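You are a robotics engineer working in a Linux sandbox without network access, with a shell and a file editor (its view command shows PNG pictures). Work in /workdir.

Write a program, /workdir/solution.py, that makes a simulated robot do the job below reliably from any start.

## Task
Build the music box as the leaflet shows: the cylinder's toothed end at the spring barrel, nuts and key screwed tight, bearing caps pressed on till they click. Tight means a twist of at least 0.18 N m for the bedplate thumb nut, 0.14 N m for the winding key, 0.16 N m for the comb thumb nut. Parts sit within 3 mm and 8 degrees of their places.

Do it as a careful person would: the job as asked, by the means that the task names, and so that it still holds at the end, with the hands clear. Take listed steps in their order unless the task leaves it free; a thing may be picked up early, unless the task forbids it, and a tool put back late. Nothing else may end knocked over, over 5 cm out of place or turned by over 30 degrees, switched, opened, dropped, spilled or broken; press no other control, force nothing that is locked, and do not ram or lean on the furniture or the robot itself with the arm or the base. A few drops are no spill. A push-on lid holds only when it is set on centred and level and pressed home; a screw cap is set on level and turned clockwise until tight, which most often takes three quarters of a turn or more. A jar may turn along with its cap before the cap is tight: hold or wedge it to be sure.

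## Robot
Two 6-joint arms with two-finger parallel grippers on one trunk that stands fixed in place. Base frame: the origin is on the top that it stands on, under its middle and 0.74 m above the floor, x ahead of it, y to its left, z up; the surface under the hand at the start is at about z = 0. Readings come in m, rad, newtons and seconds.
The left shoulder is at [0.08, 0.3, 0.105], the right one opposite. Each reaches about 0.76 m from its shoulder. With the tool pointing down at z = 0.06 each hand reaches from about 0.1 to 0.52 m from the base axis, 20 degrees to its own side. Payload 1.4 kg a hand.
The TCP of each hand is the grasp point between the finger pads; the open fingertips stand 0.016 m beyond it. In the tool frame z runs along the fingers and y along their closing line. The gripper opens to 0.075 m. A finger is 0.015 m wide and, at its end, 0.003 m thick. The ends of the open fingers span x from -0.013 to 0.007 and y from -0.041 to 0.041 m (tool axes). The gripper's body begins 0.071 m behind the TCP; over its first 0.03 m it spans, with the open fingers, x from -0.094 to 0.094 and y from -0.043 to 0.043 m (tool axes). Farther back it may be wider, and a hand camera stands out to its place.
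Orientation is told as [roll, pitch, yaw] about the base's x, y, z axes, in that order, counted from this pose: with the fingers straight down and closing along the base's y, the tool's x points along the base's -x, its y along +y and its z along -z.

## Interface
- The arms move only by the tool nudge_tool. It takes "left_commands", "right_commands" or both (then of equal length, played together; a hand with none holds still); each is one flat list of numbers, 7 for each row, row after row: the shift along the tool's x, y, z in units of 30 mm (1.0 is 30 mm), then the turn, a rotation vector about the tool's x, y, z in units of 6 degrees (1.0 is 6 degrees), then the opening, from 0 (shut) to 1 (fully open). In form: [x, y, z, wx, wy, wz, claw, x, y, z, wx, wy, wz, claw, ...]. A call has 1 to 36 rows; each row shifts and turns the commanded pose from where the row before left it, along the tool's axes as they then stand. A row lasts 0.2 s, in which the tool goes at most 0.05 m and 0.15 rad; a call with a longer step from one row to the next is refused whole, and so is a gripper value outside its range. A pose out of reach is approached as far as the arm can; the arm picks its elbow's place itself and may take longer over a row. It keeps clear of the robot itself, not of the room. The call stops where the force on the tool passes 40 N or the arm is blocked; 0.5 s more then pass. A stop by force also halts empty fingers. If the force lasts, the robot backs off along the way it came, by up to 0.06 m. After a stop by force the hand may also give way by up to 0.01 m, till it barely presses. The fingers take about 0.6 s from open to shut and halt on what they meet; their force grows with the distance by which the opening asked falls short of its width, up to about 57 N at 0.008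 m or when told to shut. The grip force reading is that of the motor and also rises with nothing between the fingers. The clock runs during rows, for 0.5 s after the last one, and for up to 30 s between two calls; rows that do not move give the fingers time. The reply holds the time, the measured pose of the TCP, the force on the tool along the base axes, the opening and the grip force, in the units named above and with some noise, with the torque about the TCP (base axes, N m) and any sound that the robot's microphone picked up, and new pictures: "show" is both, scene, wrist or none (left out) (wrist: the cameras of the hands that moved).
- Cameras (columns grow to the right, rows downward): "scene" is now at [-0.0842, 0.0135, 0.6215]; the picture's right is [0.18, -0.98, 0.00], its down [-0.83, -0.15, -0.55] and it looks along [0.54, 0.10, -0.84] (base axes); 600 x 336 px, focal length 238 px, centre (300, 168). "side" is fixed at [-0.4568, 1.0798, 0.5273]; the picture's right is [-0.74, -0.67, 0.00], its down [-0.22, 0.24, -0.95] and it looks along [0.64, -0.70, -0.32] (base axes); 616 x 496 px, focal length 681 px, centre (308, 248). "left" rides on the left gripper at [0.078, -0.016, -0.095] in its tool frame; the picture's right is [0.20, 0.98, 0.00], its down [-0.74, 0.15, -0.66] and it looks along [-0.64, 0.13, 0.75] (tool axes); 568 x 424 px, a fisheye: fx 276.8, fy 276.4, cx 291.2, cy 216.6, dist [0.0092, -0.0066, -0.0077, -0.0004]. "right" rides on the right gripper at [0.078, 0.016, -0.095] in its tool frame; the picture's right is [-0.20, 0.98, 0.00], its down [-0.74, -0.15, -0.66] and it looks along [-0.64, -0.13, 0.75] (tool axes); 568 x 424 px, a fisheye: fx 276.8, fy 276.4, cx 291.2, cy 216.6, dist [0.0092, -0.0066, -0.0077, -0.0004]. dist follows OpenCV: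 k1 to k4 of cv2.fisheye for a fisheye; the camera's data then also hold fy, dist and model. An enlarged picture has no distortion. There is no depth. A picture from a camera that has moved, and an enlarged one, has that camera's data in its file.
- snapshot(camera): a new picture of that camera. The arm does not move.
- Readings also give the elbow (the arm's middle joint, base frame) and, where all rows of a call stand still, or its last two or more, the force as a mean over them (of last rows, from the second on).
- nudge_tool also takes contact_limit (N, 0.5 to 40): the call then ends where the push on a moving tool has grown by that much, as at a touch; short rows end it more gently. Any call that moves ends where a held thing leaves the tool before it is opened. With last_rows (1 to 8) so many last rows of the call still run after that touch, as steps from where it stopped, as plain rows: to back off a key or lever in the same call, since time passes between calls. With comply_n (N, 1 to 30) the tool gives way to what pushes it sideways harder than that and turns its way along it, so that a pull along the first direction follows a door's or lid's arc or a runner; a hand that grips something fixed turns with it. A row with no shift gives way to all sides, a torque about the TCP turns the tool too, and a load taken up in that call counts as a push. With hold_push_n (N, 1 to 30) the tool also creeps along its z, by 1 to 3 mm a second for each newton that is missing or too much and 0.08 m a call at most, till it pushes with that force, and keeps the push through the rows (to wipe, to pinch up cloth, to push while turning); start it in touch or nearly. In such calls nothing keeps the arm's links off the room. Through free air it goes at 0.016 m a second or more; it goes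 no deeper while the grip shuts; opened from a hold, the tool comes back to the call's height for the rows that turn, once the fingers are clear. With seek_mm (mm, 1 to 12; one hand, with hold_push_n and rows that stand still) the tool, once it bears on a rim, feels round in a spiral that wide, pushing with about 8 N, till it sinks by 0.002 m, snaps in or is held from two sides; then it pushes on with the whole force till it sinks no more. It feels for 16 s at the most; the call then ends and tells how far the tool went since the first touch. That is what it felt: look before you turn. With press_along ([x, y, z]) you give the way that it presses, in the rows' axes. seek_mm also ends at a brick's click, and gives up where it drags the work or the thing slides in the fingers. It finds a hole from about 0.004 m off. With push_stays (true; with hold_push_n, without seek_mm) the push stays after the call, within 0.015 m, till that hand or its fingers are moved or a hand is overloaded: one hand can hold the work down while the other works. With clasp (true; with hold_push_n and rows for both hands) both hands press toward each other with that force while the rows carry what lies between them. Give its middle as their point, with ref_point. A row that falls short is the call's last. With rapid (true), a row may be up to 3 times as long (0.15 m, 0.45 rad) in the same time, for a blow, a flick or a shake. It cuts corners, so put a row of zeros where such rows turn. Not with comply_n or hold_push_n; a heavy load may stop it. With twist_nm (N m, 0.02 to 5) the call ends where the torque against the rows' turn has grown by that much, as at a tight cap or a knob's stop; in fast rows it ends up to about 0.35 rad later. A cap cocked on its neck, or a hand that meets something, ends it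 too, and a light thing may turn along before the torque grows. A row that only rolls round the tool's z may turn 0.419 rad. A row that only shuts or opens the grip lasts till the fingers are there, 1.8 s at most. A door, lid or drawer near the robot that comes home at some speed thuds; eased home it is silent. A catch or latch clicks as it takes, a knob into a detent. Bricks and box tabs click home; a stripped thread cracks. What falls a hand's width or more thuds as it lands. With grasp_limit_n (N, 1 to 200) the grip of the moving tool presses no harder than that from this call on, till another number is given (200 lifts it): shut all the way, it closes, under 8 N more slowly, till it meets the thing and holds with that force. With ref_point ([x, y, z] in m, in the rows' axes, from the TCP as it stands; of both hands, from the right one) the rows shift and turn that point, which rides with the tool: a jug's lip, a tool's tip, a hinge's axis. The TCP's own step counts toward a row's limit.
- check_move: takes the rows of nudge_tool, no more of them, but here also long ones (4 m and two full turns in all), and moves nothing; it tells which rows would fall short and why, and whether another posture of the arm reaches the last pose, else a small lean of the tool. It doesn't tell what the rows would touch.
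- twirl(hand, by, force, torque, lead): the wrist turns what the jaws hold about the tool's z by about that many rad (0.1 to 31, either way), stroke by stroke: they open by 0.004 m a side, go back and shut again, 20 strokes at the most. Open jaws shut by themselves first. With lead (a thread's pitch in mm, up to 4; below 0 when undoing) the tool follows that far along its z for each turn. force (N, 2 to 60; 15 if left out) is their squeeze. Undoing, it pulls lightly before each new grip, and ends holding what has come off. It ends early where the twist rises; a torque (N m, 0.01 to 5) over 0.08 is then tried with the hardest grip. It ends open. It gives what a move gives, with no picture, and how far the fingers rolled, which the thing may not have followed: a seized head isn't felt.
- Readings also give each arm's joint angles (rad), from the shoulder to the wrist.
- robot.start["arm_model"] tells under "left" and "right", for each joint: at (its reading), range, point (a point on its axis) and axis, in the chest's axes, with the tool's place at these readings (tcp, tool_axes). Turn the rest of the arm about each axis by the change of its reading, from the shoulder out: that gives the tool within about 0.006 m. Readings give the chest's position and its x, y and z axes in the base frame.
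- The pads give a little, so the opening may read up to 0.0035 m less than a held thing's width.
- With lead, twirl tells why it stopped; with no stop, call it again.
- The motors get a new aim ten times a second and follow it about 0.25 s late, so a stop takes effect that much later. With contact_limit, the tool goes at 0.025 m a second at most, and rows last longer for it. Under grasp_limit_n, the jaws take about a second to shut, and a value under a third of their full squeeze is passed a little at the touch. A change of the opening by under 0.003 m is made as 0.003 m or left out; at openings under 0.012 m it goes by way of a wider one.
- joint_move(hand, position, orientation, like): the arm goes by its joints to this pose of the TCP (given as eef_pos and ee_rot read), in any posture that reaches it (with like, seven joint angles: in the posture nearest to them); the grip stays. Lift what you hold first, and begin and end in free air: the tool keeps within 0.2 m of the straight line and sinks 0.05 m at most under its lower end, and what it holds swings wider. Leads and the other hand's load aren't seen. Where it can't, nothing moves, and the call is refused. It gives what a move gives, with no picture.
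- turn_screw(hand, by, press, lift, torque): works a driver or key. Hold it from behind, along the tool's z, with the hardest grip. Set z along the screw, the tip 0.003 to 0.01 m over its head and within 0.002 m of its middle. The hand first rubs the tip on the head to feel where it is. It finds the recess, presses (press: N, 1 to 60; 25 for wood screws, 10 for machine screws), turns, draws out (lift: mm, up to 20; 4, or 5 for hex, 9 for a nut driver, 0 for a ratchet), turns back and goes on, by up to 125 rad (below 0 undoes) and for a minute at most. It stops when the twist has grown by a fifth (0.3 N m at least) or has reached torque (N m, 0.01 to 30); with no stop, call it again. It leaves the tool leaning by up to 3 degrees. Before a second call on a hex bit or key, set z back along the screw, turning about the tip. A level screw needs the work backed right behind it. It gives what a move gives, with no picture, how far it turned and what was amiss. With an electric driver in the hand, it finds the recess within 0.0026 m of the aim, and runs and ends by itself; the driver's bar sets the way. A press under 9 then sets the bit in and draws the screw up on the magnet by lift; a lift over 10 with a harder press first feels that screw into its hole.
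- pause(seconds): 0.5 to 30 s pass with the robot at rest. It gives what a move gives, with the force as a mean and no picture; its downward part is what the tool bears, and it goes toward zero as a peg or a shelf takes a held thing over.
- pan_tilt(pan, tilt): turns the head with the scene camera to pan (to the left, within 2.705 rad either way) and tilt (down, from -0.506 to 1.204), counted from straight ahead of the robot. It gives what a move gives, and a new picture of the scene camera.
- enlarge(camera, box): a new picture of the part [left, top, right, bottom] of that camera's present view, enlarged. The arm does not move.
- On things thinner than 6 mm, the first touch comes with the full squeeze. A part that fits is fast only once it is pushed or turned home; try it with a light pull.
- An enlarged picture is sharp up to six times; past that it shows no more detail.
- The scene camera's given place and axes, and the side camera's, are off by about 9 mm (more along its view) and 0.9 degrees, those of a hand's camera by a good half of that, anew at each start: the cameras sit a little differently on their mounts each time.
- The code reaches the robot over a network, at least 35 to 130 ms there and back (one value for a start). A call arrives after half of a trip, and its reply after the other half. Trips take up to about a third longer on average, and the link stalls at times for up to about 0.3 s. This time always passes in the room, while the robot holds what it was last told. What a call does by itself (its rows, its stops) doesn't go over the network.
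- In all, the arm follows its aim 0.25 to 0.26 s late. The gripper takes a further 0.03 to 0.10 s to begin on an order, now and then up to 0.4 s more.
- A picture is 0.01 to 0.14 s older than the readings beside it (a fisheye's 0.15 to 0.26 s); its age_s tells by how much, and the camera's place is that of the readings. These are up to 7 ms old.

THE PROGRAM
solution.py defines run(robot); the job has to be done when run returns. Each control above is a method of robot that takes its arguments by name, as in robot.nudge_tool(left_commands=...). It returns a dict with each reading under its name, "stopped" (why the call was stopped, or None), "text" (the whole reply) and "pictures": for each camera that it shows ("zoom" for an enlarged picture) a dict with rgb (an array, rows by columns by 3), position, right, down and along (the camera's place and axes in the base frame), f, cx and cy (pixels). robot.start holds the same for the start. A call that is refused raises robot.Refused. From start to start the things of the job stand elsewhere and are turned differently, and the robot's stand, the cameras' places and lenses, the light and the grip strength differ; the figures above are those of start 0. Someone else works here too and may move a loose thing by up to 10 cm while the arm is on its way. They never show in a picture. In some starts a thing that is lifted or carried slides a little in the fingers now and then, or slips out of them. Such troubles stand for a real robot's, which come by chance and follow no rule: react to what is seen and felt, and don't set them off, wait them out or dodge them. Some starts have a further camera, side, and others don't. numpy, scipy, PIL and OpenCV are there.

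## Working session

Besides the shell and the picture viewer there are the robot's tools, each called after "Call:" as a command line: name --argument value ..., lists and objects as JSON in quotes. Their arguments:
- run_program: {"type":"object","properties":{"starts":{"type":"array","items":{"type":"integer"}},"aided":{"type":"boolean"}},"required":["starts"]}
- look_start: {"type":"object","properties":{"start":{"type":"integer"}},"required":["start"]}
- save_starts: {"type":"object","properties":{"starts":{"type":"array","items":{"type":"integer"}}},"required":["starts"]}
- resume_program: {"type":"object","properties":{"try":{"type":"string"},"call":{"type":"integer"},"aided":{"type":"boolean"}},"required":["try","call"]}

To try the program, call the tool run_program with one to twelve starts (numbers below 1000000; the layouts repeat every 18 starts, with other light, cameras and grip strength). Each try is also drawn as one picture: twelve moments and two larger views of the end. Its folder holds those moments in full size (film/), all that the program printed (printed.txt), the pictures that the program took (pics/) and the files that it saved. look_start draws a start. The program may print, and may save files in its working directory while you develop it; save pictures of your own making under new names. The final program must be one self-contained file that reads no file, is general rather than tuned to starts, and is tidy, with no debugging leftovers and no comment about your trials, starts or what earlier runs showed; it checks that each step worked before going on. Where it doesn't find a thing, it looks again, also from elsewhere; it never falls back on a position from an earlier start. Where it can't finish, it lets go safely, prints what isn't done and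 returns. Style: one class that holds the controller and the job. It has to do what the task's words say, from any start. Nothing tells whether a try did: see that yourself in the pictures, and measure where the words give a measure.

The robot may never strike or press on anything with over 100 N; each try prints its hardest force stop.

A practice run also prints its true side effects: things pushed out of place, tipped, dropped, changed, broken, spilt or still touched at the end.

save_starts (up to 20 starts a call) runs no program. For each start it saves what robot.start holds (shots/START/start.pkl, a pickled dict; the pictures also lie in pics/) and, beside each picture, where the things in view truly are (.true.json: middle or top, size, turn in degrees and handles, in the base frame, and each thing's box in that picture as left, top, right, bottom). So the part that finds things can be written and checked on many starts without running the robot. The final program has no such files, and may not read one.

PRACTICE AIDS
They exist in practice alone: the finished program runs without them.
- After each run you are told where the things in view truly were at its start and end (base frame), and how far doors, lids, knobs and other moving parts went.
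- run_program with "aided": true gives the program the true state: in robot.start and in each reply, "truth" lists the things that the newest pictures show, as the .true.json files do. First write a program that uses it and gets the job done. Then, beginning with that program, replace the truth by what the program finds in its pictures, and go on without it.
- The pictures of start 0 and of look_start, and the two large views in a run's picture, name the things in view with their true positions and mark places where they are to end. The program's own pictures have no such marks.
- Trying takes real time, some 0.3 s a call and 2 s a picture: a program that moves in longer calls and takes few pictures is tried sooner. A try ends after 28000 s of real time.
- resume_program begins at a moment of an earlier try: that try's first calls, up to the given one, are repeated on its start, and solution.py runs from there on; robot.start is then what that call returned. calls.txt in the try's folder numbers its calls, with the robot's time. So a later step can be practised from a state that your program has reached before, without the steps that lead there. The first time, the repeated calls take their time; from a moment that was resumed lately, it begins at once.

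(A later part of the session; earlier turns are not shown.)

```bash
cd /workdir && cat src/00_head.py src/10_geo.py src/20_shapes.py
```

```text
"""Builds the music box with two arms.

Every part is found by fitting its outline to the pictures. The same fits feed one Kalman filter that learns how the
arms and cameras differ from their readings. A planner chooses hand, grip and lean for each part, and sets the part
down in between where one grip cannot do. Each step is checked by eye and by feel, and repeated if it did not take.

Lengths are in m, except in the models, which are drawn in mm. A pose is a 4 x 4 matrix.
"""
import functools
import itertools
from types import SimpleNamespace as Record

import cv2
import numpy as np
from scipy.spatial import ConvexHull
from scipy.spatial.transform import Rotation

# ---------------------------------------------------------------------------------------------------- poses

X, Y, Z = AXES = np.eye(3)
MM = 1e-3
DOWN = np.diag([-1.0, 1.0, -1.0])


def turn(vector):
    return cv2.Rodrigues(np.asarray(vector, float))[0]


def turn_vector(R):
    return Rotation.from_matrix(R).as_rotvec()


def spin(axis, angle):
    """Turns about one of the three axes, for an angle or an array of them."""
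    R, i, j = np.zeros(np.shape(angle) + (3, 3)), (axis + 1) % 3, (axis + 2) % 3
    R[..., axis, axis], R[..., j, i], R[..., i, j] = 1, np.sin(angle), -np.sin(angle)
    R[..., i, i] = R[..., j, j] = np.cos(angle)
    return R


def pose(R=AXES, p=(0, 0, 0)):
    M = np.zeros((np.shape(R)[:-2] or np.shape(p)[:-1]) + (4, 4))
    M[..., :3, :3], M[..., :3, 3], M[..., 3, 3] = R, p, 1
    return M


def at(x=0, y=0, z=0, yaw=0.0):
    """A pose from a place in mm and a turn about z."""
    return pose(turn(Z * yaw), np.array([x, y, z]) * MM)


def inv(M):
    return pose(M[:3, :3].T, -M[:3, :3].T @ M[:3, 3])


def apply(M, points):
    return np.asarray(points, float) @ M[:3, :3].T + M[:3, 3]


def shifted(M, step):
    return pose(M[..., :3, :3], M[..., :3, 3] + step)


def nudged(M, twist):
    """M shifted and turned along its own axes."""
    return M @ pose(turn(twist[3:]), twist[:3])


def gap(A, B):
    """The twist that takes A to B, along the axes of A."""
    D = inv(A) @ B
    return np.r_[D[:3, 3], turn_vector(D[:3, :3])]


def adjoint(M):
    """Carries a twist from the frame M into the frame that M is given in."""
    R, out = M[:3, :3], np.zeros((6, 6))
    out[:3, :3] = out[3:, 3:] = R
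    out[:3, 3:] = np.cross(M[:3, 3], R.T).T
    return out


def unit(v):
    return v / (np.linalg.norm(v, axis=-1, keepdims=True) + 1e-12)


def heading(angle):
    return np.array([np.cos(angle), np.sin(angle), 0.0])


def spread(*sigmas):
    return np.diag(np.square(np.hstack(sigmas)))


# ---------------------------------------------------------------------------------------------------- arms

SIDE = {'left': 1, 'right': -1}
WRIST_TO_TCP = np.array([0.044, 0.0, 0.1663])
HAND_BULK = np.array([[62, 0, -124], [-80, 0, -80], [0, 0, -10], [-52, 38, -72], [-52, -38, -72], [-15, 35, -65],
                      [-15, -35, -65]]) * MM
JOINT_LOW = np.array([-2.5, -1.53, 0.45, -1.53, -1.53, -2.05])
JOINT_HIGH = np.array([2.5, 2.05, 3.05, 1.53, 1.53, 2.05])


def arm_foot(hand):
    return np.array([0.06, 0.3 * SIDE[hand], 0.0])


def forward(hand, q):
    """The tool's pose, a point on each joint's axis, and those axes; for one set of angles or a stack of them."""
    q = np.moveaxis(q, -1, 0)
    swing = spin(2, q[0])
    foot = arm_foot(hand) + 0 * swing[..., 0]
    shoulder = foot + swing @ [0.02, 0, 0.105]
    elbow = shoulder + swing @ spin(1, q[1]) @ [0, 0, 0.264]
    knuckle = elbow + swing @ spin(1, q[1] + q[2] - np.pi / 2) @ [0.245, 0, 0.06]
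    pitched = swing @ spin(1, q[1] + q[2] + q[3] - np.pi)
    wrist = knuckle - 0.074 * pitched[..., 2]
    tilted = pitched @ spin(0, q[4])
    R = tilted @ spin(2, q[5]) @ DOWN
    axes = [swing[..., 2], swing[..., 1], swing[..., 1], swing[..., 1], pitched[..., 0], tilted[..., 2]]
    return pose(R, wrist + R @ WRIST_TO_TCP), np.stack([foot, shoulder, elbow, knuckle, wrist, wrist], -2), np.stack(axes, -2)


def jacobian(hand, q):
    """The tool's twist, along its own axes, for a turn of each joint."""
    G, points, axes = forward(hand, q)
    return np.vstack([(np.cross(axes, G[:3, 3] - points) @ G[:3, :3]).T, (axes @ G[:3, :3]).T])


def inverse(hand, G):
    """The joint angles for one tool pose or a stack of them; nan where it is out of reach."""
    R = G[..., :3, :3]
    wrist = G[..., :3, 3] - R @ WRIST_TO_TCP - arm_foot(hand)
    swing = np.arctan2(wrist[..., 1], wrist[..., 0])
    M, c, s = R @ DOWN, np.cos(swing)[..., None], np.sin(swing)[..., None]
    out, across = c * M[..., 0, :] + s * M[..., 1, :], c * M[..., 1, :] - s * M[..., 0, :]
    pitch = np.arctan2(out[..., 2], M[..., 2, 2])
    x = np.hypot(wrist[..., 0], wrist[..., 1]) + 0.074 * np.sin(pitch) - 0.02
    z = wrist[..., 2] + 0.074 * np.cos(pitch) - 0.105
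    upper, fore = 0.264, np.hypot(0.245, 0.06)
    cosine = (x * x + z * z - upper ** 2 - fore ** 2) / (2 * upper * fore)
    bend = np.arccos(np.where(np.abs(cosine) <= 1, cosine, np.nan))
    lift = np.arctan2(x, z) - np.arctan2(fore * np.sin(bend), upper + fore * np.cos(bend))
    elbow = bend + np.arctan2(0.06, 0.245)
    return np.stack([swing, lift, elbow, pitch + np.pi - lift - elbow, np.arcsin(np.clip(-across[..., 2], -1, 1)),
                     np.arctan2(across[..., 0], across[..., 1])], -1)


def joint_room(q):
    """How far the joints are from their limits; below zero where they are past them."""
    return np.nan_to_num(np.minimum(q - JOINT_LOW, JOINT_HIGH - q), nan=-1.0).min(-1)


def comfort(hand, q):
    """The room to the joints' limits, but less where the hand comes near its own upper arm or the column under it."""
    G, points, _ = forward(hand, np.nan_to_num(q))
    corners = HAND_BULK @ np.swapaxes(G[..., :3, :3], -1, -2) + G[..., None, :3, 3]
    room = joint_room(q)
    for start, way, radius in ((1, points[..., 2, :] - points[..., 1, :], 0.085), (0, 0.1 * Z, 0.1)):
        away, way = corners - points[..., start, None, :], way[..., None, :]
        along = np.clip((away * way).sum(-1) / (way * way).sum(-1), 0, 1)
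        room = np.minimum(room, 6 * (np.linalg.norm(away - way * along[..., None], axis=-1).min(-1) - radius))
    return room


def tool_pose(place, yaw, lean=0.0):
    """Fingers down with the camera behind them as seen along yaw; lean tips them toward yaw."""
    return pose(turn(Z * yaw) @ turn(-Y * lean) @ DOWN, place)


def read_pose(reply, hand):
    return pose(Rotation.from_euler('xyz', reply[hand + '_ee_rot']).as_matrix() @ DOWN, reply[hand + '_eef_pos'])


# ---------------------------------------------------------------------------------------------------- shapes
# A shape has convex solids, as rows of planes, and samples along its edges. A sample holds its place, its direction,
# the normals of its two faces, the radius of its rounding, its weights as an outline and as a crease, and how much
# brightness counts beside colour. A sample on a turned surface has no faces: it holds its place on the axis, the axis,
# the slope of the surface and the radius, and finds its own place for each view.


def shape(edges=(), solids=()):
    return Record(edges=np.vstack([np.zeros((0, 16)), *edges]), solids=list(solids))


def join(*pieces):
    return shape([piece.edges for piece in pieces], [solid for piece in pieces for solid in piece.solids])


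def placed(piece, M):
    edges, R, p = piece.edges.copy(), M[:3, :3], M[:3, 3]
    faced = edges[:, 6:9].any(1)
    edges[:, 0:3], edges[:, 3:6] = apply(M, edges[:, 0:3]), edges[:, 3:6] @ R.T
    edges[faced, 6:12] = (edges[faced, 6:12].reshape(-1, 3) @ R.T).reshape(-1, 6)
    return shape([edges], [np.c_[s[:, :3] @ R.T, s[:, 3] + s[:, :3] @ R.T @ p] for s in piece.solids])


def samples(points, along, face, other_face, rounding, outline, crease, luma=1.0):
    columns = [points * MM, along, face, other_face, np.multiply(rounding, MM), outline, crease, luma]
    return np.hstack([np.broadcast_to(c, (len(points), k)) for c, k in zip(columns, (3, 3, 3, 3, 1, 1, 1, 1))])


def hull(points):
    planes = np.unique(ConvexHull(np.array(points) * MM).equations.round(6), axis=0)
    return shape(solids=[planes * [1, 1, 1, -1]])


def line(start, end, face, other_face, outline=1.0, crease=0.0, rounding=0.0, count=6):
    start, end = np.array(start, float), np.array(end, float)
    points = start + np.outer((np.arange(count) + 0.5) / count, end - start)
    return shape([samples(points, unit(end - start), unit(np.array(face)), unit(np.array(other_face)),
                          rounding, outline, crease)])


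def box(low, high, counts=(0, 0, 0), rounding=0.0, outline=1.0, crease=0.0, foot=1.0):
    low, high = np.array(low, float), np.array(high, float)
    middle, half = (low + high) / 2, (high - low) / 2 - rounding
    pieces = [shape(solids=[np.vstack([np.c_[AXES, high * MM], np.c_[-AXES, -low * MM]])])]
    for a, first, second in itertools.product(range(3), (1, -1), (1, -1)):
        face, other_face = first * AXES[(a + 1) % 3], second * AXES[(a + 2) % 3]
        centre, reach = middle + (face + other_face) * half, AXES[a] * half
        weight = outline * (foot if (face + other_face)[2] < 0 else 1.0)
        if counts[a]:
            pieces.append(line(centre - reach, centre + reach, face, other_face, weight, crease, rounding, counts[a]))
    return join(*pieces)


def rim(radius, z, count=24, rounding=0.0, outline=1.0, crease=1.0, up=1, hole=False):
    """The round edge of a face that looks up or down."""
    out = np.array([heading(a) for a in (np.arange(count) + 0.5) * 2 * np.pi / count])
    side = -1 if hole else 1
    points = out * (radius - side * rounding) + Z * (z - up * rounding)
    return shape([samples(points, np.cross(Z, out), Z * up, out * side, rounding, outline, crease)])


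def turned(profile, count=4, outline=1.0, luma=1.0):
    """A convex solid of revolution about z from its (radius, z) profile, listed upward."""
    edges = []
    for ((r0, z0), (r1, z1)), side in itertools.product(zip(profile, profile[1:]), (1, -1)):
        share = (np.arange(count) + 0.5) / max(count, 1)
        edges.append(samples(np.outer(z0 + (z1 - z0) * share, Z), Z, 0, [(r0 - r1) / (z1 - z0), side, 0],
                             (r0 + (r1 - r0) * share)[:, None], outline, 0, luma))
    ring = [heading(a) for a in np.arange(10) * np.pi / 5]
    return shape(edges, hull([r * out + Z * z for r, z in profile for out in ring]).solids)


def rod(radius, z0, z1, count=4, outline=1.0, luma=1.0):
    return turned([(radius, z0), (radius, z1)], count, outline, luma)


def outline_of(piece, eye):
    """Where the samples lie as seen from eye, their directions, their outward normals and their weights."""
    E = piece.edges
    points, along, face, other_face = E[:, 0:3].copy(), E[:, 3:6].copy(), E[:, 6:9], E[:, 9:12]
    sight = eye - points
    view = unit(sight)
    front, other_front = (face * view).sum(1) > 0, (other_face * view).sum(1) > 0
    across = np.cross(along, view)
    normal = unit(across) * np.where(((face + other_face) * across).sum(1) < 0, -1, 1)[:, None]
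    crease = front & other_front
    normal[crease] = unit(face + other_face)[crease]
    weight = np.where(crease, E[:, 14], E[:, 13]) * (front | other_front) * (np.linalg.norm(across, axis=1) > 0.2)
    smooth = ~face.any(1)
    points[~smooth] += normal[~smooth] * E[~smooth, 12:13]
    axis, slope, side, radius = along[smooth], E[smooth, 9], E[smooth, 10], E[smooth, 12]
    rise = (sight[smooth] * axis).sum(1)
    flat = sight[smooth] - axis * rise[:, None]
    cosine = (radius - slope * rise) / (np.linalg.norm(flat, axis=1) + 1e-9)
    sine = side * np.sqrt(1 - np.clip(cosine, -1, 1) ** 2)
    out = unit(flat) * cosine[:, None] + np.cross(axis, unit(flat)) * sine[:, None]
    points[smooth] += out * radius[:, None]
    normal[smooth] = unit(out + axis * slope[:, None])
    along[smooth] = unit(np.cross(normal[smooth], eye - points[smooth]))
    weight[smooth] = E[smooth, 13] * (np.abs(cosine) < 0.995)
    return points, along, normal, weight


def hidden(solids, points, eye, margin):
    """Which points have a solid, grown by margin, between them and the eye."""
    out, sight = np.zeros(len(points), bool), eye - points
    for solid in solids:
        rate = sight @ solid[:, :3].T
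        share = (solid[:, 3] + margin - points @ solid[:, :3].T) / np.where(np.abs(rate) < 1e-12, 1e-12, rate)
        out |= np.where(rate < 0, share, 0).max(1).clip(0, None) < np.where(rate < 0, 1, share).min(1).clip(None, 1)
    return out


def clearance(solids, points):
    """About how far each point lies outside the solids."""
    out = np.full(points.shape[:-1], 1.0)
    for solid in solids:
        out = np.minimum(out, (points @ solid[:, :3].T - solid[:, 3]).max(-1))
    return out
```

```bash
cd /workdir && cat src/30_vision.py
```

```text
# ---------------------------------------------------------------------------------------------------- pictures


def camera_pose(picture):
    U, _, V = np.linalg.svd(np.c_[picture['right'], picture['down'], picture['along']])
    return pose(U @ V, picture['position'])


def make_view(picture):
    lab = cv2.cvtColor(np.asarray(picture['rgb'], np.float32) / 255, cv2.COLOR_RGB2Lab)
    return Record(rgb=picture['rgb'], lab=cv2.GaussianBlur(lab * np.float32([1, 1.5, 1]), (0, 0), 0.8),
                  focus=np.array([picture['f'], picture.get('fy', picture['f'])]),
                  centre=np.array([picture['cx'], picture['cy']]), size=np.array(lab.shape[1::-1]),
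                  bend=picture['dist'] if picture.get('model') == 'fisheye' else None, slopes={},
                  tones=None, likeness={})


def fisheye_gain(view, angle):
    return np.polyval([*view.bend[::-1], 1.0], angle * angle)


def project(view, points):
    """Pixels of points that are given in the camera's frame."""
    if view.bend is None:
        return view.centre + view.focus * points[..., :2] / np.maximum(points[..., 2:], 1e-6)
    radius = np.linalg.norm(points[..., :2], axis=-1, keepdims=True) + 1e-12
    angle = np.arctan2(radius, points[..., 2:])
    return view.centre + view.focus * points[..., :2] * angle * fisheye_gain(view, angle) / radius


def rays(view, pixels):
    flat = (pixels - view.centre) / view.focus
    radius = np.linalg.norm(flat, axis=-1, keepdims=True) + 1e-12
    angle = np.arctan(radius) if view.bend is None else radius
    for _ in range(0 if view.bend is None else 6):
        angle = radius / fisheye_gain(view, angle)
    return np.concatenate([flat / radius * np.sin(angle), np.cos(angle)], -1)


def in_picture(view, points, border=5):
    pixels = project(view, points)
    inside = (pixels > border).all(-1) & (pixels < view.size - border).all(-1) & (points[..., 2] > 0.02)
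    return inside if view.bend is None else inside & (np.linalg.norm(pixels - view.centre, axis=-1) < 275 - border)


def visible_edges(piece, M, view, cover=()):
    """The samples that show of a shape at M; M and the covering solids are given in the camera's frame."""
    eye = inv(M)[:3, 3]
    points, along, normal, weight = outline_of(piece, eye)
    keep = np.flatnonzero((weight > 0) & in_picture(view, apply(M, points)))
    keep = keep[~hidden(piece.solids, points[keep], eye, -0.0003)]
    keep = keep[~hidden(cover, apply(M, points[keep]), np.zeros(3), 0.001)]
    seen = apply(M, points[keep])
    pixels = project(view, seen)
    rate = np.stack([(project(view, seen + M[:3, k] * 1e-5) - pixels) * 1e5 for k in range(3)], -1)
    across = unit(np.einsum('nij,nj->ni', rate, along[keep]))[:, ::-1] * [-1, 1]
    gain = np.einsum('ni,nij->nj', across, rate)
    sign = np.where((gain * normal[keep]).sum(1) < 0, -1, 1)[:, None]
    return Record(index=keep, points=points[keep], pixels=pixels, across=across * sign, gain=gain * sign,
                  weight=weight[keep], luma=piece.edges[keep, 15])


def pick_colours(image, pixels):
    flat = (pixels.reshape(len(pixels), -1, 2) - 0.5).clip(-1e4, 1e4).astype(np.float32)
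    values = cv2.remap(image, flat, None, cv2.INTER_LINEAR, borderMode=cv2.BORDER_REPLICATE)
    return values.reshape(pixels.shape[:-1] + image.shape[2:])


def match_edges(view, edges, reach):
    """How far across each sample the picture has an edge, within reach pixels, and how clear that edge is."""
    steps = np.arange(-reach - 2, reach + 3)
    along = edges.across[:, ::-1] * [1, -1]
    strips = pick_colours(view.lab, edges.pixels[:, None, None] + edges.across[:, None, None] * steps[:, None]
                          + along[:, None, None] * np.array([-1.5, 0, 1.5])[:, None, None])
    strips[..., 0] *= edges.luma[:, None, None]
    mean = strips.mean(1)
    slope = np.linalg.norm(mean[:, 2:] - mean[:, :-2], axis=-1) / 2
    grain = np.linalg.norm(strips[:, 2, 2:-2] - strips[:, 0, 2:-2], axis=-1) / 3
    middle = slope[:, 1:-1]
    peaks = (middle >= slope[:, :-2]) & (middle > slope[:, 2:]) & (middle > 1.5 * grain) & (middle > 0.7)
    score = peaks * middle / (middle + 4) * np.exp(-0.5 * (steps[2:-2] / (0.9 * reach)) ** 2)
    best, row = score.argmax(1), np.arange(len(score))
    before, peak, after = slope[row, best], slope[row, best + 1], slope[row, best + 2]
    fine = np.clip(0.5 * (before - after) / np.minimum(before - 2 * peak + after, -1e-6), -0.5, 0.5)
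    return steps[2:-2][best] + fine, (score[row, best] > 0) * peak / (peak + 4)


def fit_pose(piece, views, expected, doubt, cover=(), start=None, reaches=(10, 6, 4, 3, 2, 2)):
    """Fits a shape's pose in the camera's frame to its edges in the views; doubt is the covariance of expected."""
    M, prior = expected if start is None else start, np.linalg.inv(doubt)
    for reach in reaches:
        found = [(edges, *match_edges(view, edges, reach)) for view in views
                 for edges in [visible_edges(piece, M, view, cover)] if len(edges.weight)]
        if not found:
            return Record(pose=M, share=0.0, count=0.0, information=np.zeros((6, 6)), pull=np.zeros(6))
        J = np.vstack([np.c_[e.gain, np.cross(e.points, e.gain)] for e, _, _ in found])
        offset, clear = np.hstack([f[1] for f in found]), np.hstack([f[2] for f in found])
        weight, away, step = np.hstack([f[0].weight for f in found]), gap(expected, M), np.zeros(6)
        for scale in (1.0, 0.6, 0.4, 0.3):
            trust = weight * clear / (1 + ((offset - J @ step) / max(scale * reach, 0.6)) ** 2) ** 2
            trust /= max(1.0, reach / 3) ** 2
            information = J.T @ (J * trust[:, None])
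            step = np.linalg.solve(information + prior, J.T @ (trust * offset) - prior @ away)
        M, left = nudged(M, step), offset - J @ step
    share = (weight * (clear > 0.15) * (np.abs(left) < 1.2)).sum() / weight.sum()
    return Record(pose=M, share=share, count=weight.sum(), information=information, pull=J.T @ (trust * left))


def edge_strengths(view, blur):
    """For eight directions, how much of an edge each pixel is."""
    if blur not in view.slopes:
        soft = cv2.GaussianBlur(view.lab, (0, 0), blur)
        dx, dy = (cv2.Sobel(soft, -1, *order, scale=blur / 8) for order in ((1, 0), (0, 1)))
        xx, xy, yy = (dx * dx).sum(-1), (dx * dy).sum(-1), (dy * dy).sum(-1)
        slopes = np.array([np.sqrt(np.abs(c * c * xx + 2 * c * s * xy + s * s * yy), dtype=np.float32)
                           for c, s, _ in map(heading, np.arange(8) * np.pi / 8)])
        slopes = np.maximum(slopes - np.roll(slopes, 4, 0), 0)
        view.slopes[blur] = slopes / (slopes + 4)
    return view.slopes[blur]


def slide_search(piece, M, view, reach, cover=(), blur=2.0):
    """Slides the outline over the picture by up to reach pixels; gives the best score and the pose that goes with it."""
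    edges = visible_edges(piece, M, view, cover)
    if len(edges.weight) < 4:
        return 0.0, M
    steps = np.arange(-int(reach / blur), int(reach / blur) + 1) * blur
    way = np.round(np.arctan2(edges.across[:, 1], edges.across[:, 0]) * 8 / np.pi).astype(int) % 8
    u, v = ((edges.pixels[:, k, None] + steps).astype(int).clip(0, view.size[k] - 1) for k in (0, 1))
    score = np.einsum('n,nij->ij', edges.weight / edges.weight.sum(),
                      edge_strengths(view, blur)[way[:, None, None], v[:, :, None], u[:, None, :]])
    row, column = np.unravel_index(score.argmax(), score.shape)
    middle = apply(M, edges.points.mean(0))
    aim = rays(view, project(view, middle) + [steps[column], steps[row]])
    return score[row, column], pose(turn(np.cross(unit(middle), aim))) @ M
```

```bash
cd /workdir && cat src/35_models.py src/40_parts.py
```

```text
# ---------------------------------------------------------------------------------------------------- models
# Each part is drawn as it sits in the box: x to the right, y away from the robot, z up from its underside.


def stud(x, y, radius, z0, z1, count=8):
    return placed(join(rod(radius, z0, z1 - 1.2, count, luma=0.1), rim(radius - 0.5, z1, 10, 0.5, crease=0)), at(x, y))


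def base_shape(long=145.0, wide=95.0, top=22.0, edge=3.0, stud_y=-57.0, stud_r=3.05, stud_top=42.5, left=-62.0, middle=0.0,
               right=56.0, post_y=67.0, post_r=5.9, shoulder=68.5, pin_r=2.5, pin_top=97.0):
    post = join(rod(post_r, top, shoulder - 1, 10), rim(post_r, shoulder, 12, 1.0, crease=0),
                rod(pin_r, shoulder, pin_top - 1.5, 8, luma=0.3), rim(pin_r, pin_top, 6, 1.5, crease=0))
    return join(box((-long, -wide, 0), (long, wide, top), (60, 40, 3), edge, foot=0.3),
                *[stud(x, stud_y, stud_r, top, stud_top) for x in (-100, 100)],
                *[placed(post, at(x, post_y)) for x in (left, middle, right)])


def bedplate_shape(wide=53.0, top=5.0, hole_y=-37.0, hole_r=3.7, block_x=50.0, block_near=-48.1, block_far=-26.0,
                   block_top=27.9, stud_x=37.0, stud_r=2.5, stud_top=51.9, arbor_x=-101.0, arbor_y=27.0, arbor_r=3.5,
                   thread_r=3.0, arbor_top=42.0, post_x=66.0, post_y=13.0, post_thick=4.9, post_wide=14.0, post_top=45.0,
                   slot=4.8, floor=25.2, pocket_x=101.0, pocket_y=27.0, pocket_out=14.5, pocket_in=11.7, pocket_top=13.0):
    faint = dict(rounding=0.6, outline=0.5, crease=0.2, foot=0.3)
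    post = join(box((-post_thick, -post_wide, top), (post_thick, post_wide, floor), (2, 5, 5), **faint),
                *[box((-post_thick, y0, floor), (post_thick, y1, post_top), (3, 3, 5), **faint)
                  for y0, y1 in ((-post_wide, -slot), (slot, post_wide))])
    wall = box((pocket_in, -pocket_out, top), (pocket_out, pocket_out, pocket_top), (0, 7, 0), 0.3, 0.5, 0.2, 0.3)
    return join(box((-126, -wide, 0), (126, wide, top), (60, 26, 0), crease=1, foot=0),
                box((-block_x, block_near, top), (block_x, block_far, block_top), (20, 6, 5), **faint),
                *[placed(rim(hole_r, top, 14, hole=True), at(100 * side, hole_y)) for side in (-1, 1)],
                *[stud(stud_x * side, hole_y, stud_r, block_top, stud_top) for side in (-1, 1)],
                *[placed(post, at(post_x * side, post_y)) for side in (-1, 1)],
                placed(rod(arbor_r, top, 29, 5, 0.5), at(arbor_x, arbor_y)), stud(arbor_x, arbor_y, thread_r, 29, arbor_top, 5),
                *[placed(wall, at(pocket_x, pocket_y, 0, k * np.pi / 2)) for k in range(4)])


def nut_shape(radius, neck=7.0, under=8.0, top=18.0, hole=3.3, flank=0.0, bevel=0.6):
    return join(rim(radius, top, 40, bevel), rim(hole, top, 16, hole=True), rim(radius + flank, under, 32, 0.4, 0.5, 0, -1),
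                rod(radius + flank, under, top, 3, 0.5), rod(neck, 0, under, 2, 0.5), rim(neck, 0, 16, 0.3, 0.3, 0, -1))


def cylinder_shape(drum=16.0, gear_r=18.4, gear_in=-50.0, gear_out=-55.5, disc_r=18.2, disc_in=50.0, disc_out=55.5,
                   axle_r=4.0, end=70.5):
    wheels = [join(rod(r, z0, z1, 1, 0.5), rim(r, z1, 24, 0.4, weight, weight), rim(r, z0, 24, 0.4, weight, weight, -1))
              for r, z0, z1, weight in ((gear_r, gear_out, gear_in, 0.4), (disc_r, disc_in, disc_out, 1.0))]
    axles = [rod(axle_r, -end, gear_out, 4), rod(axle_r, disc_out, end, 4),
             rim(axle_r, end, 12, 0.5, crease=0), rim(axle_r, -end, 12, 0.5, crease=0, up=-1)]
    return placed(join(rod(drum, gear_in, disc_in, 30), *wheels, *axles), pose(turn(Y * np.pi / 2)))


def cap_shape(thick=8.4, long=17.4, top=15.0, waist=6.0, edge=1.6, inset=0.0):
    return join(box((-thick, -long, waist), (thick, long, top), (8, 16, 3), edge, foot=0.5),
                box((inset - thick, inset - long, 0), (thick - inset, long - inset, waist + 2), (8, 16, 2), 0.6, 0.7))


def comb_shape(long=50.0, near=-11.0, far=11.0, top=12.0, hole_x=37.0, hole=3.1, teeth_x=48.5, tips=33.0, teeth_top=2.0):
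    return join(box((-long, near, 0), (long, far, top), (30, 8, 2), 0.4, crease=0.7, foot=0.15),
                box((-teeth_x, far, 0), (teeth_x, tips, teeth_top), (16, 5, 0), 0, 0.3, 0, 0),
                *[placed(rim(hole, top, 16, hole=True), at(hole_x * side)) for side in (-1, 1)])


def governor_shape(half=11.0, top=30.0, pin=2.0, pin_top=47.0):
    return join(box((-half, -half, 0), (half, half, top), (10, 10, 10), 0.5, crease=0.5, foot=0.5),
                rod(pin, top, pin_top - 1, 6), rim(pin, pin_top, 6, 1.0, crease=0))


def barrel_shape(radius=22.0, top=24.0, hole=4.1, bevel=0.8):
    return join(rod(radius, bevel, top - bevel, 5), rim(radius, top - bevel, 48, crease=0.3),
                rim(radius, bevel, 36, 0, 0.3, 0, -1), rim(hole, top, 20, hole=True))


def fan_shape(hub=6.6, top=14.0, hole=2.4, span=20.0, thick=1.2, tall=6.6, level=7.3):
    blade = box((hub - 1, -thick, level - tall), (span, thick, level + tall), (8, 0, 5))
    return join(rod(hub, 0, top, 4), rim(hub, top, 24, 0.4, crease=0.3), rim(hub, 0, 16, 0.4, 0.5, 0, -1),
                rim(hole, top, 14, hole=True), blade, placed(blade, at(yaw=np.pi)))


def key_shape(hub=7.0, neck_top=24.0, hole=3.3, root=6.0, span=21.0, thick=2.5, under=13.0, top=28.0, edge=1.2):
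    wing = box((root, -thick, under), (span, thick, top), (8, 0, 7), edge)
    return join(rod(hub, 0, neck_top, 8), rim(hub, 0, 20, 1.0, crease=0.3, up=-1), rim(hole, 0, 14, up=-1, hole=True),
                rim(hub, neck_top, 16, 1.2, 0.7, 0), wing, placed(wing, at(yaw=np.pi)))


def bell_shape(radius, lip=2.0, dome=14.0, knob=7.0, top=26.0, hole=2.9):
    profile = [(radius * np.cos(a), lip + dome * np.sin(a)) for a in np.linspace(0, 1.25, 9)]
    return join(turned(profile, 2, 0.5), rim(radius, 0, 48, 0.5, 0.7, 0, -1), rod(knob, dome, top, 3, 0.3),
                rim(knob, top, 28, 0.3), rim(hole, top, 18, hole=True))


def finger_edges(width):
    """The edges of both fingers as the hand's camera sees them, in the tool's frame."""
    pieces = []
    for side in (1, -1):
        outer = [(x, side * (width / 2 + y), z) for x, y, z in ((7, 3.2, 15), (7.14, 7.84, -11.1), (7.37, 24, -50))]
        inner = [(x, side * (width / 2 - 0.39 + (16 - z) * 0.0536), z)
                 for x, z in ((-2.05, 15), (-16.8, 2.5), (-43.3, -28), (7, 14), (7.37, -40))]
        pieces += [line(a, b, X, (0, side, 0.3), count=16) for a, b in zip(outer, outer[1:])]
        pieces += [line(a, b, -side * Y, Z - X, count=12) for a, b in zip(inner[:2], inner[1:3])]
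        pieces += [line(*inner[3:], X, -side * Y, crease=0.2, count=16),
                   line((7, side * (width / 2 + 0.6), 16), (7, side * (width / 2 + 1.8), 16), X, Z, 2.0, count=2)]
    return join(*pieces)


def hand_corners(width):
    """The corners of the hand's convex pieces in the tool's frame: fingertips, fingers, body and camera."""
    levels = [(16, -3, 3.2), (3, -17, 5.7), (-11, -29, 7.9), (-36, -55, 18), (-55, -94, 27), (-71, -94, 35)]
    rings = {side: [[(x, side * (width / 2 + y), z) for x in (back, 7.2) for y in (0, thick)] for z, back, thick in levels]
             for side in (1, -1)}
    pieces = [sum(rings[side][a:b], []) for a, b in ((0, 3), (2, 4), (3, 6)) for side in (1, -1)]
    pieces.append(list(itertools.product((-115, 10), (-50, 50), (-71, -110))))
    pieces.append(list(itertools.product((-90, 0), (-45, 45), (-110, -200))))
    pieces.append([(x, y, z) for x, z in ((68, -118), (80, -92), (96, -100), (112, -122), (88, -144)) for y in (-32, 32)])
    return [np.array(piece, float) for piece in pieces]


# ---------------------------------------------------------------------------------------------------- the parts

FULL_OPENING = 0.075
CLEAR = 0.016
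CARRY = 3.0
PITCH = 0.001
TURNING_LEAN = np.radians(14)
LEANS = (0, 10, -10, 20, -20, 30, -30, 40)
ROW_UNITS = np.repeat([0.03, np.radians(6)], 3)
BACKLASH = np.array([4.5, 1.5, 0.5, 0.7, 1.5, 2.2]) * 1e-3
STIFFNESS = np.array([80.0, 80, 80, 10, 10, 10])
SLACK = np.array([2.5, 2.0, 2.0, 3.0, 2.5, 3.0]) * 1e-3
LINK = np.vstack([AXES, -AXES]) * 55
TABLE = np.stack([*np.meshgrid(np.arange(-0.05, 0.78, 0.005), np.arange(-0.95, 0.95, 0.005), indexing='ij'),
                  np.zeros((166, 380))], -1)

# Colours as log(R / G), log(B / G) and log(G), less those of the table: the middle and the spread of each.
COLOURS = {'wood': ((0.62, 0.05, -0.75), (0.14, 0.14, 0.45)), 'tan': ((0.34, -0.27, -0.1), (0.06, 0.13, 0.4)),
           'orange': ((0.66, -0.55, -0.7), (0.12, 0.22, 0.5)), 'brass': ((0.36, -0.7, -0.3), (0.09, 0.28, 0.6)),
           'red': ((0.8, 0.18, -0.5), (0.15, 0.13, 0.45)), 'black': ((0.12, 0.33, -1.0), (0.09, 0.16, 0.35)),
           'steel': ((0.16, 0.27, 0.25), (0.07, 0.1, 0.35))}


def solid_model(piece, points=None):
    """Adds to a shape the surface points and the bounding sphere that collision checks use."""
    if points is None:
        points = np.vstack([outline_of(piece, eye)[0] for eye in ([1, 0.2, 1], [-0.2, 1, 1])])
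        points = points[np.unique((points / 0.004).round(), axis=0, return_index=True)[1]]
    middle = (points.min(0) + points.max(0)) / 2
    return Record(**vars(piece), points=points, middle=middle, radius=np.linalg.norm(points - middle, axis=1).max())


@functools.cache
def hand_model(width):
    pieces = hand_corners(width)
    tips = [np.linspace(a, b, 5) for piece in pieces[:4] for a, b in zip(piece, piece[4:])]
    return solid_model(join(*map(hull, pieces)), np.unique(np.vstack(pieces + tips), axis=0) * MM)


def distance(model, M, other, N):
    """About how far two solid models are apart, up to 0.05."""
    if np.linalg.norm(apply(M, model.middle) - apply(N, other.middle)) > model.radius + other.radius + 0.05:
        return 0.05
    return min(0.05, clearance(other.solids, apply(inv(N) @ M, model.points)).min(),
               clearance(model.solids, apply(inv(M) @ N, other.points)).min())


def paced(aims, pace):
    """Rows along the poses in aims, all but the first, as long as pace allows, and shorter toward the end."""
    steps = np.array([gap(a, b) for a, b in zip(aims, aims[1:])])
    cost = np.maximum(np.linalg.norm(steps[:, :3], axis=1) / 0.042, np.linalg.norm(steps[:, 3:], axis=1) / 0.135) / pace
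    marks = np.r_[0, np.cumsum(cost + 1e-9)]
    stops = marks[-1] - np.r_[0, 0.3, np.arange(0.9, marks[-1], 1.0)]
    rows = []
    for stop in stops[stops > 0][::-1]:
        k = min(np.searchsorted(marks, stop) - 1, len(steps) - 1)
        rows.append(nudged(aims[k], steps[k] * (stop - marks[k]) / (marks[k + 1] - marks[k])))
    return rows


def fewest_joints(J, miss, scatter=0.0025):
    """The joint steps that best take out miss, where every joint that is moved adds its own scatter."""
    best = (np.inf, None)
    for used in itertools.product((False, True), repeat=6):
        step, columns = np.zeros(6), J[:, list(used)]
        if any(used):
            step[list(used)] = np.linalg.lstsq(columns, miss, rcond=None)[0]
            best = min(best, (np.sum((miss - J @ step) ** 2) + np.sum((scatter * columns) ** 2), step), key=lambda b: b[0])
    return best[1]


FIXTURES = solid_model(join(placed(join(rod(58, 0, 12, 1), rim(58, 12), rod(30, 0, 600, 30)), at(5)),
                            *[placed(join(box((-38, -102, 0), (38, 102, 10), (4, 10, 0)), rod(48, 0, 150, 8)), at(60, y))
                              for y in (-300, 300)]))
LEAFLET = solid_model(box((-235, 140, 0), (235, 260, 330), (20, 4, 14)))


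def yaws(count):
    return pose(spin(2, np.arange(count) * 2 * np.pi / count))


def grips(width, height, ways=(0,), y=0, leans=LEANS, final=True):
    """Ways to hold a part by the point at y and height; final ones may seat it."""
    return [Record(pose=tool_pose(np.array([0, y, height]) * MM, np.radians(way), np.radians(lean)) @ at(z=-13),
                   point=np.array([0, y, height]) * MM, width=width * MM, final=final)
            for way in ways for lean in leans]


def make_things():
    def thing(kind, piece, colour, likes, holds, rests=(at(),), weight=0.0):
        """likes: the turns that leave it looking the same; rests: the ways in which it can lie on the table."""
        model = solid_model(piece)
        holds = [grip for grip in holds if distance(hand_model(round((grip.width + CLEAR) / MM)), grip.pose, model, at()) > 0]
        return Record(kind=kind, model=model, colour=colour, likes=likes, grips=holds, rests=rests, weight=weight,
                      state='lost', host=None, home=None)

    rolls = pose(spin(0, np.radians(np.arange(0, 360, 15))))
    lying = pose(spin(0, np.pi / 2), np.array([0, 14, 7]) * MM)
    by_wings = grips(42, 21, (90,), leans=(0, 20, -20, -38, 52, 70, -70, 90, -90, 110, -110, 125), final=False)
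    things = [thing('base', base_shape(), 'wood', yaws(1), [], [at(z=6)]),
              thing('bedplate', bedplate_shape(), 'tan', yaws(1), grips(22, 12, (0, 180), -37), weight=8.0),
              thing('cylinder', cylinder_shape(), 'brass', rolls, grips(32, -3, (0, 180)), [at(z=18.3)]),
              thing('comb', comb_shape(), 'steel', yaws(1), grips(22, 7.5, (0, 180))),
              thing('governor', governor_shape(), 'black', yaws(4), grips(22, 18)),
              thing('barrel', barrel_shape(), 'orange', yaws(24), grips(44, 9)),
              thing('fan', fan_shape(), 'brass', yaws(2), grips(13, 7)),
              thing('key', key_shape(), 'steel', yaws(2), grips(14, 17) + by_wings, [lying, at()])]
    for _ in range(2):
        things += [thing('bedplate nut', nut_shape(13, 6.9, hole=3.7), 'black', yaws(24), grips(26, 9)),
                   thing('cap', cap_shape(), 'red', yaws(2), grips(17, 8, (90,)) + grips(35, 8)),
                   thing('comb nut', nut_shape(11.5, 6.3, hole=2.75), 'brass', yaws(24), grips(23, 9))]
    things += [thing(size + ' bell', bell_shape(radius), 'steel', yaws(24), grips(14, 21))
               for size, radius in (('large', 25), ('middle', 21.5), ('small', 18))]
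    for number, one in enumerate(things):
        one.name = (one.kind, number)
    return things


def step(kind, host, seat, depth, torque=0.0, click=False, free=False):
    """One step of the leaflet. depth: how far over its seat a part first meets its host; free: any turn about z will do."""
    return Record(kind=kind, host=host, seat=seat, depth=depth * MM, torque=torque, click=click, free=free,
                  stop=0.006 if torque else 0.002 if click else 0.0, thing=None, rise=None)


def make_steps():
    sides = (-1, 1)
    return [step('bedplate', 'base', at(0, -20, 22), 20.5),
            *[step('bedplate nut', 'base', at(100 * side, -57, 27), 15.5, 0.18) for side in sides],
            step('cylinder', 'bedplate', at(0, 13, 29.3), 19),
            *[step('cap', 'bedplate', at(66 * side, 13, 39), 6, click=True) for side in sides],
            step('comb', 'bedplate', at(0, -37, 28), 24),
            *[step('comb nut', 'bedplate', at(37 * side, -37, 40), 12, 0.16) for side in sides],
            step('governor', 'bedplate', at(101, 27, 5), 8), step('barrel', 'bedplate', at(-101, 27, 5), 37),
            step('fan', 'governor', at(0, 0, 30), 17, free=True),
            step('key', 'bedplate', at(-101, 27, 29), 13, 0.14, free=True),
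            *[step(size + ' bell', 'base', at(x, 67, 68.5), 28.5) for size, x in (('large', -62), ('middle', 0), ('small', 56))]]
```

```bash
cd /workdir && cat src/50_core.py
```

```text
# ---------------------------------------------------------------------------------------------------- the robot


class MusicBoxBuilder:
    """The controller and the job."""

    def __init__(self, robot):
        self.robot, self.reading = robot, robot.start
        self.slots, self.errors, self.doubt = {}, np.zeros(0), np.zeros((0, 0))
        self.arms = {hand: self.make_arm(hand) for hand in SIDE}
        self.head = Record(name='scene', view=None, place=camera_pose(robot.start['pictures']['scene']))
        self.believe('scene', spread([0.009] * 3, [0.016] * 3))
        self.things, self.steps, self.failures = make_things(), make_steps(), []
        self.base, self.bedplate = self.things[:2]
        self.table_colour, self.table_map = {}, np.zeros(TABLE.shape[:2])

    def make_arm(self, hand):
        G = read_pose(self.reading, hand)
        arm = Record(name=hand, q=inverse(hand, G), aim=G, opening=1.0, held=None, view=None, lag=np.zeros(6),
                     trim=np.zeros((2, 6)), sag=np.zeros(6), push=0.0, mount=inv(G) @ camera_pose(self.reading['pictures'][hand]))
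        self.believe((hand, 'joints'), spread(0.015, 0.02, 0.02, 0.06, 0.03, 0.05))
        self.believe((hand, 'foot'), spread(0.014, 0.006, 0.006, [0.006] * 3))
        self.believe((hand, 'mount'), spread([0.006] * 3, [0.008] * 3))
        self.believe((hand, 'slack'), spread(SLACK))
        return arm

    # ------------------------------------------------------------------------------------------------ the filter
    # It holds six numbers each for an arm's joint offsets, its foot, its camera's mount and its passing slack, for
    # the scene camera's mount, and for how far each thing lies from where it was first taken to be.

    def believe(self, key, covariance):
        """Starts an entry of the filter afresh."""
        if key not in self.slots:
            self.slots[key] = slice(len(self.errors), len(self.errors) + 6)
            self.errors, self.doubt = np.pad(self.errors, (0, 6)), np.pad(self.doubt, (0, 6))
        slot = self.slots[key]
        self.errors[slot] = self.doubt[slot, :] = self.doubt[:, slot] = 0
        self.doubt[slot, slot] = covariance

    def error(self, *key):
        return self.errors[self.slots[key if len(key) > 1 else key[0]]]

    def offsets(self, arm):
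        return self.error(arm.name, 'joints') + self.error(arm.name, 'slack') - arm.lag

    def tool(self, arm, q=None):
        """Where the tool truly is, now or at the joint readings q."""
        q = arm.q if q is None else q
        return nudged(np.eye(4), self.error(arm.name, 'foot')) @ forward(arm.name, q + self.offsets(arm))[0]

    def joints_for(self, arm, G):
        return inverse(arm.name, inv(nudged(np.eye(4), self.error(arm.name, 'foot'))) @ G) - self.offsets(arm)

    def mount(self, arm):
        return nudged(arm.mount, self.error(arm.name, 'mount'))

    def camera(self, eye):
        return nudged(eye.place, self.error('scene')) if eye is self.head else self.tool(eye) @ self.mount(eye)

    def place_of(self, thing):
        """Where a thing is. Its home is given in its host's frame: the room, another thing or the camera of a hand."""
        own = nudged(thing.home, self.error(thing.name))
        if thing.host is None:
            return own
        return (self.camera(thing.host) if thing.state == 'held' else self.place_of(thing.host)) @ own

    def in_hand(self, arm):
        return inv(self.tool(arm)) @ self.place_of(arm.held)

    def expect(self, eye, thing):
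        """The pose in which a camera should see a thing (None: its own fingers), and how each error would change it."""
        H = np.zeros((6, len(self.errors)))
        seen = inv(self.mount(eye)) if thing is None else inv(self.camera(eye)) @ self.place_of(thing)
        carrier = thing
        while carrier is not None and carrier is not eye:
            H[:, self.slots[carrier.name]] = adjoint(inv(self.place_of(thing)) @ self.place_of(carrier))
            carrier = carrier.host
        if carrier is None:
            H[:, self.slots['scene' if eye is self.head else (eye.name, 'mount')]] = -adjoint(inv(seen))
        if carrier is None and thing is not None and eye is not self.head:
            joints = -adjoint(inv(self.mount(eye) @ seen)) @ jacobian(eye.name, eye.q + self.offsets(eye))
            H[:, self.slots[eye.name, 'joints']] = H[:, self.slots[eye.name, 'slack']] = joints
            H[:, self.slots[eye.name, 'foot']] = -adjoint(inv(self.place_of(thing)))
        return seen, H

    def learn(self, eye, thing, fit, noise):
        """Takes a fitted pose into the filter."""
        before = self.errors.copy()
        for _ in range(3):
            seen, H = self.expect(eye, thing)
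            gain = self.doubt @ H.T @ np.linalg.inv(np.eye(6) + fit.information @ (H @ self.doubt @ H.T + noise))
            self.errors = before + gain @ (fit.information @ (gap(seen, fit.pose) + H @ (self.errors - before)) + fit.pull)
        self.doubt -= gain @ fit.information @ H @ self.doubt
        self.doubt = (self.doubt + self.doubt.T) / 2

    def put(self, thing, M, shift, swing, host=None, level=(0.0003, 0.003)):
        """Notes that a thing rests at about M, on the table or on its host."""
        axes = adjoint(pose(M[:3, :3].T))
        thing.host, thing.home, thing.state = host, M, 'loose' if host is None else 'fitted'
        self.believe(thing.name, axes @ spread(shift, shift, level[0], level[1], level[1], swing) @ axes.T)

    # ------------------------------------------------------------------------------------------------ calls

    def call(self, name, **arguments):
        reply = getattr(self.robot, name)(**arguments)
        if 'left_eef_pos' in reply:
            self.reading = reply
            for arm in self.arms.values():
                self.follow(arm, inverse(arm.name, read_pose(reply, arm.name)))
        for eye in (self.head, *self.arms.values()):
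            if eye.name in reply.get('pictures', {}):
                eye.view = make_view(reply['pictures'][eye.name])
                eye.place = camera_pose(reply['pictures'][eye.name])
        return reply

    def follow(self, arm, q):
        """Keeps the play in the gears and the passing slack in step with the readings."""
        step = q - arm.q
        arm.q, arm.lag = q, np.clip(arm.lag + step * (np.abs(step) > 0.0015), -BACKLASH, BACKLASH)
        kept = np.exp(-np.linalg.norm(step) / 0.4 - 0.15 * (np.abs(step) > 0.002))
        slot = self.slots[arm.name, 'slack']
        self.errors[slot] *= kept
        self.doubt[slot, :] *= kept[:, None]
        self.doubt[:, slot] *= kept
        self.doubt[slot, slot] += spread(SLACK * np.sqrt(1 - kept ** 2))

    def resync(self, arm):
        """Makes the commanded pose known again by setting it to the reading."""
        hand, arm.aim, arm.sag = arm.name, read_pose(self.reading, arm.name), np.zeros(6)
        self.call('joint_move', hand=hand, position=list(self.reading[hand + '_eef_pos']),
                  orientation=list(self.reading[hand + '_ee_rot']), like=list(self.reading[hand + '_joint angles']))

    def rows(self, arm, aims):
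        numbers = []
        for before, aim in zip([arm.aim, *aims], aims):
            numbers += [*map(float, gap(before, aim) / ROW_UNITS), float(arm.opening)]
        return numbers

    def play(self, arm, aims, look=False, **options):
        """Runs the commanded poses, one a row. False if the arm was stopped or fell short."""
        aims = list(aims) + list(aims[-1:] or [arm.aim]) * (3 if look or not aims else 0)
        for first in range(0, len(aims), 36):
            part = aims[first:first + 36]
            reply = self.call('nudge_tool', show='wrist' if look and first + 36 >= len(aims) else 'none',
                              **{arm.name + '_commands': self.rows(arm, part)}, **options)
            arm.aim = part[-1]
            if reply['stopped'] or 'out of reach' in reply['text']:
                self.resync(arm)
                if look:
                    self.call('snapshot', camera=arm.name)
                return False
        return True

    # ------------------------------------------------------------------------------------------------ moving

    def friction(self, arm, q):
        """How far each joint's aim has to lead it for it to turn forward (first row) and backward (second row)."""
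        _, points, _ = forward(arm.name, q)
        reach = (points[2:4] - points[1]) @ heading(q[0])
        load = abs(reach @ [12.0, 21.0])
        ahead = np.array([6.5, 3 + 1.5 * load, 14, 13, 13.5, 14])
        behind = np.array([6.5, 3 + 3.1 * load, 20.5, 14, 14, 14])
        return np.array([ahead, -behind]) * 1e-3 + arm.trim

    def sag(self, arm, q):
        """How far each joint's aim has to lead it to bear what the hand holds, or to press it down."""
        if not arm.held:
            return np.zeros(6)
        G, points, axes = forward(arm.name, q)
        centre = apply(G @ self.in_hand(arm), arm.held.model.middle)
        return np.cross(axes, centre - points)[:, 2] * (arm.held.weight - arm.push) / STIFFNESS

    def drive(self, arm, route, pace=1.0, look=False, free=True, **options):
        """Takes the joints through the readings in route, leading each one by its friction and its load."""
        lead, q, aims = inverse(arm.name, arm.aim) - arm.q - arm.sag, arm.q, [arm.aim]
        start, way = arm.q, np.zeros(6)
        for goal in route:
            moving = np.abs(goal - q) > 5e-4
            way = np.where(moving, np.sign(goal - q), way)
            lead, arm.sag = np.where(moving, np.where(way > 0, *self.friction(arm, goal)), lead), self.sag(arm, goal)
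            aims.append(forward(arm.name, np.clip(goal + lead + arm.sag, JOINT_LOW, JOINT_HIGH))[0])
            q = goal
        done = self.play(arm, paced(aims, pace), look, **options)
        if done and free:
            short = np.clip(q - arm.q, -0.012, 0.012) * (way != 0)
            moved = np.abs(arm.q - start) > 0.001
            arm.trim += short * np.where(np.array([way > 0, way < 0]), np.where(moved, 0.6, 1.0), 0.15)
        return done

    def settle(self, arm, goal, point=np.zeros(3), within=(0.001, 0.001, 0.001, 0.015, 0.015, 0.015), tries=5, look=False):
        """Brings the tool to goal, moving as few joints as will do. point rides with the tool and is what has to be
        within the given bounds, along and about the axes of the room."""
        for attempt in range(tries + 1):
            G = self.tool(arm)
            frame = adjoint(pose(G[:3, :3], -G[:3, :3] @ point)) / np.array(within)[:, None]
            miss, J = frame @ gap(G, goal), frame @ jacobian(arm.name, arm.q)
            if np.abs(miss).max() < 1 or attempt == tries:
                break
            if not self.drive(arm, [arm.q + fewest_joints(J, miss)], 0.4):
                break
        if look:
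            self.play(arm, [], look=True)
        return np.abs(miss).max()

    def line_to(self, arm, goal, start=None):
        """Joint readings along the straight way to goal."""
        start = self.tool(arm) if start is None else start
        step, swing = goal[:3, 3] - start[:3, 3], turn_vector(goal[:3, :3] @ start[:3, :3].T)
        count = int(max(np.linalg.norm(step) / 0.012, np.linalg.norm(swing) / 0.1)) + 1
        return [self.joints_for(arm, pose(turn(swing * k / count) @ start[:3, :3], start[:3, 3] + step * k / count))
                for k in range(1, count + 1)]

    def raised(self, arm, q, height):
        """Joint readings for the same pose with the TCP at least at height, drawn in as far as that needs."""
        G = self.tool(arm, q)
        if G[2, 3] >= height:
            return q
        lifted = np.array([shifted(G, Z * (height - G[2, 3]) - heading(q[0]) * back) for back in np.arange(0, 0.3, 0.005)])
        options = self.joints_for(arm, lifted)
        return options[np.argmax(np.minimum(joint_room(options), 0.03))]

    def travel(self, arm, goal, look=False):
        """Moves to goal, up, across and down, as low as is safely clear of everything."""
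        end, world, best = self.joints_for(arm, goal), self.world(arm), (-1.0, None)
        low, high = sorted([self.tool(arm)[2, 3], goal[2, 3]])
        for height in [low] + [h for h in (0.07, 0.09, 0.11, 0.13, 0.15, 0.18, 0.22) if h > low]:
            count = int(np.abs(end - arm.q).max() / 0.06) + 2
            across = [self.raised(arm, q, height) for q in np.linspace(arm.q, end, count)]
            up, down = ([self.raised(arm, q, h) for h in np.arange(z, height, 0.012)[1:]]
                        for q, z in ((arm.q, self.tool(arm)[2, 3]), (end, goal[2, 3])))
            route = up + across + down[::-1] + [end]
            if joint_room(np.array(route)).min() < -0.02:
                continue
            room = np.array([self.room(arm, self.tool(arm, q), world) for q in route])
            away = np.array([np.abs(q - [arm.q, end]).max(1) for q in route]) * 0.1
            margin = (room - np.minimum(0.022, (away + room[[0, -1]] - 0.003).min(1))).min()
            if margin > best[0]:
                best = (margin, route)
            if margin >= 0:
                break
        if best[1] is None:
            return False
        return self.drive(arm, best[1], 0.6 if arm.held else 1.0, look)

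    def grip(self, arm, width, look=False, **options):
        """Opens or shuts the fingers to width."""
        arm.opening = float(np.clip(width / FULL_OPENING, 0, 1))
        self.play(arm, [arm.aim] * 2, look, **options)

    def width(self, arm):
        return self.reading[arm.name + '_grip_width']

    def park(self, arm, swing=1.2):
        goal = tool_pose(arm_foot(arm.name) + 0.3 * heading(swing * SIDE[arm.name]) + 0.15 * Z, swing * SIDE[arm.name], 0.2)
        if np.linalg.norm(gap(self.tool(arm), goal)[:3]) > 0.05:
            self.travel(arm, goal)

    # ------------------------------------------------------------------------------------------------ keeping clear

    def world(self, arm, without=()):
        """The solids and the surface points of what the hand must not touch."""
        pieces = [Record(place=np.eye(4), model=FIXTURES)]
        if self.base.state != 'lost':
            pieces.append(Record(place=self.place_of(self.base), model=LEAFLET))
        pieces += [Record(place=self.place_of(thing), model=thing.model) for thing in self.things
                   if thing.state in ('loose', 'fitted') and not any(thing is other for other in without)]
        return pieces

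    def room(self, arm, G, world, width=None, floor=True):
        """The least distance of the hand at G, and of what it holds, from the things in world and from the table."""
        movers = [(G, hand_model(round((arm.opening * FULL_OPENING if width is None else width) / MM)))]
        if arm.held:
            movers[0] = G, hand_model(round(self.width(arm) / MM))
            movers.append((G @ self.in_hand(arm), arm.held.model))
        least = min(apply(M, model.points)[:, 2].min() for M, model in movers) if floor else 1.0
        return min(least, *[distance(model, M, piece.model, piece.place) for M, model in movers for piece in world])
```

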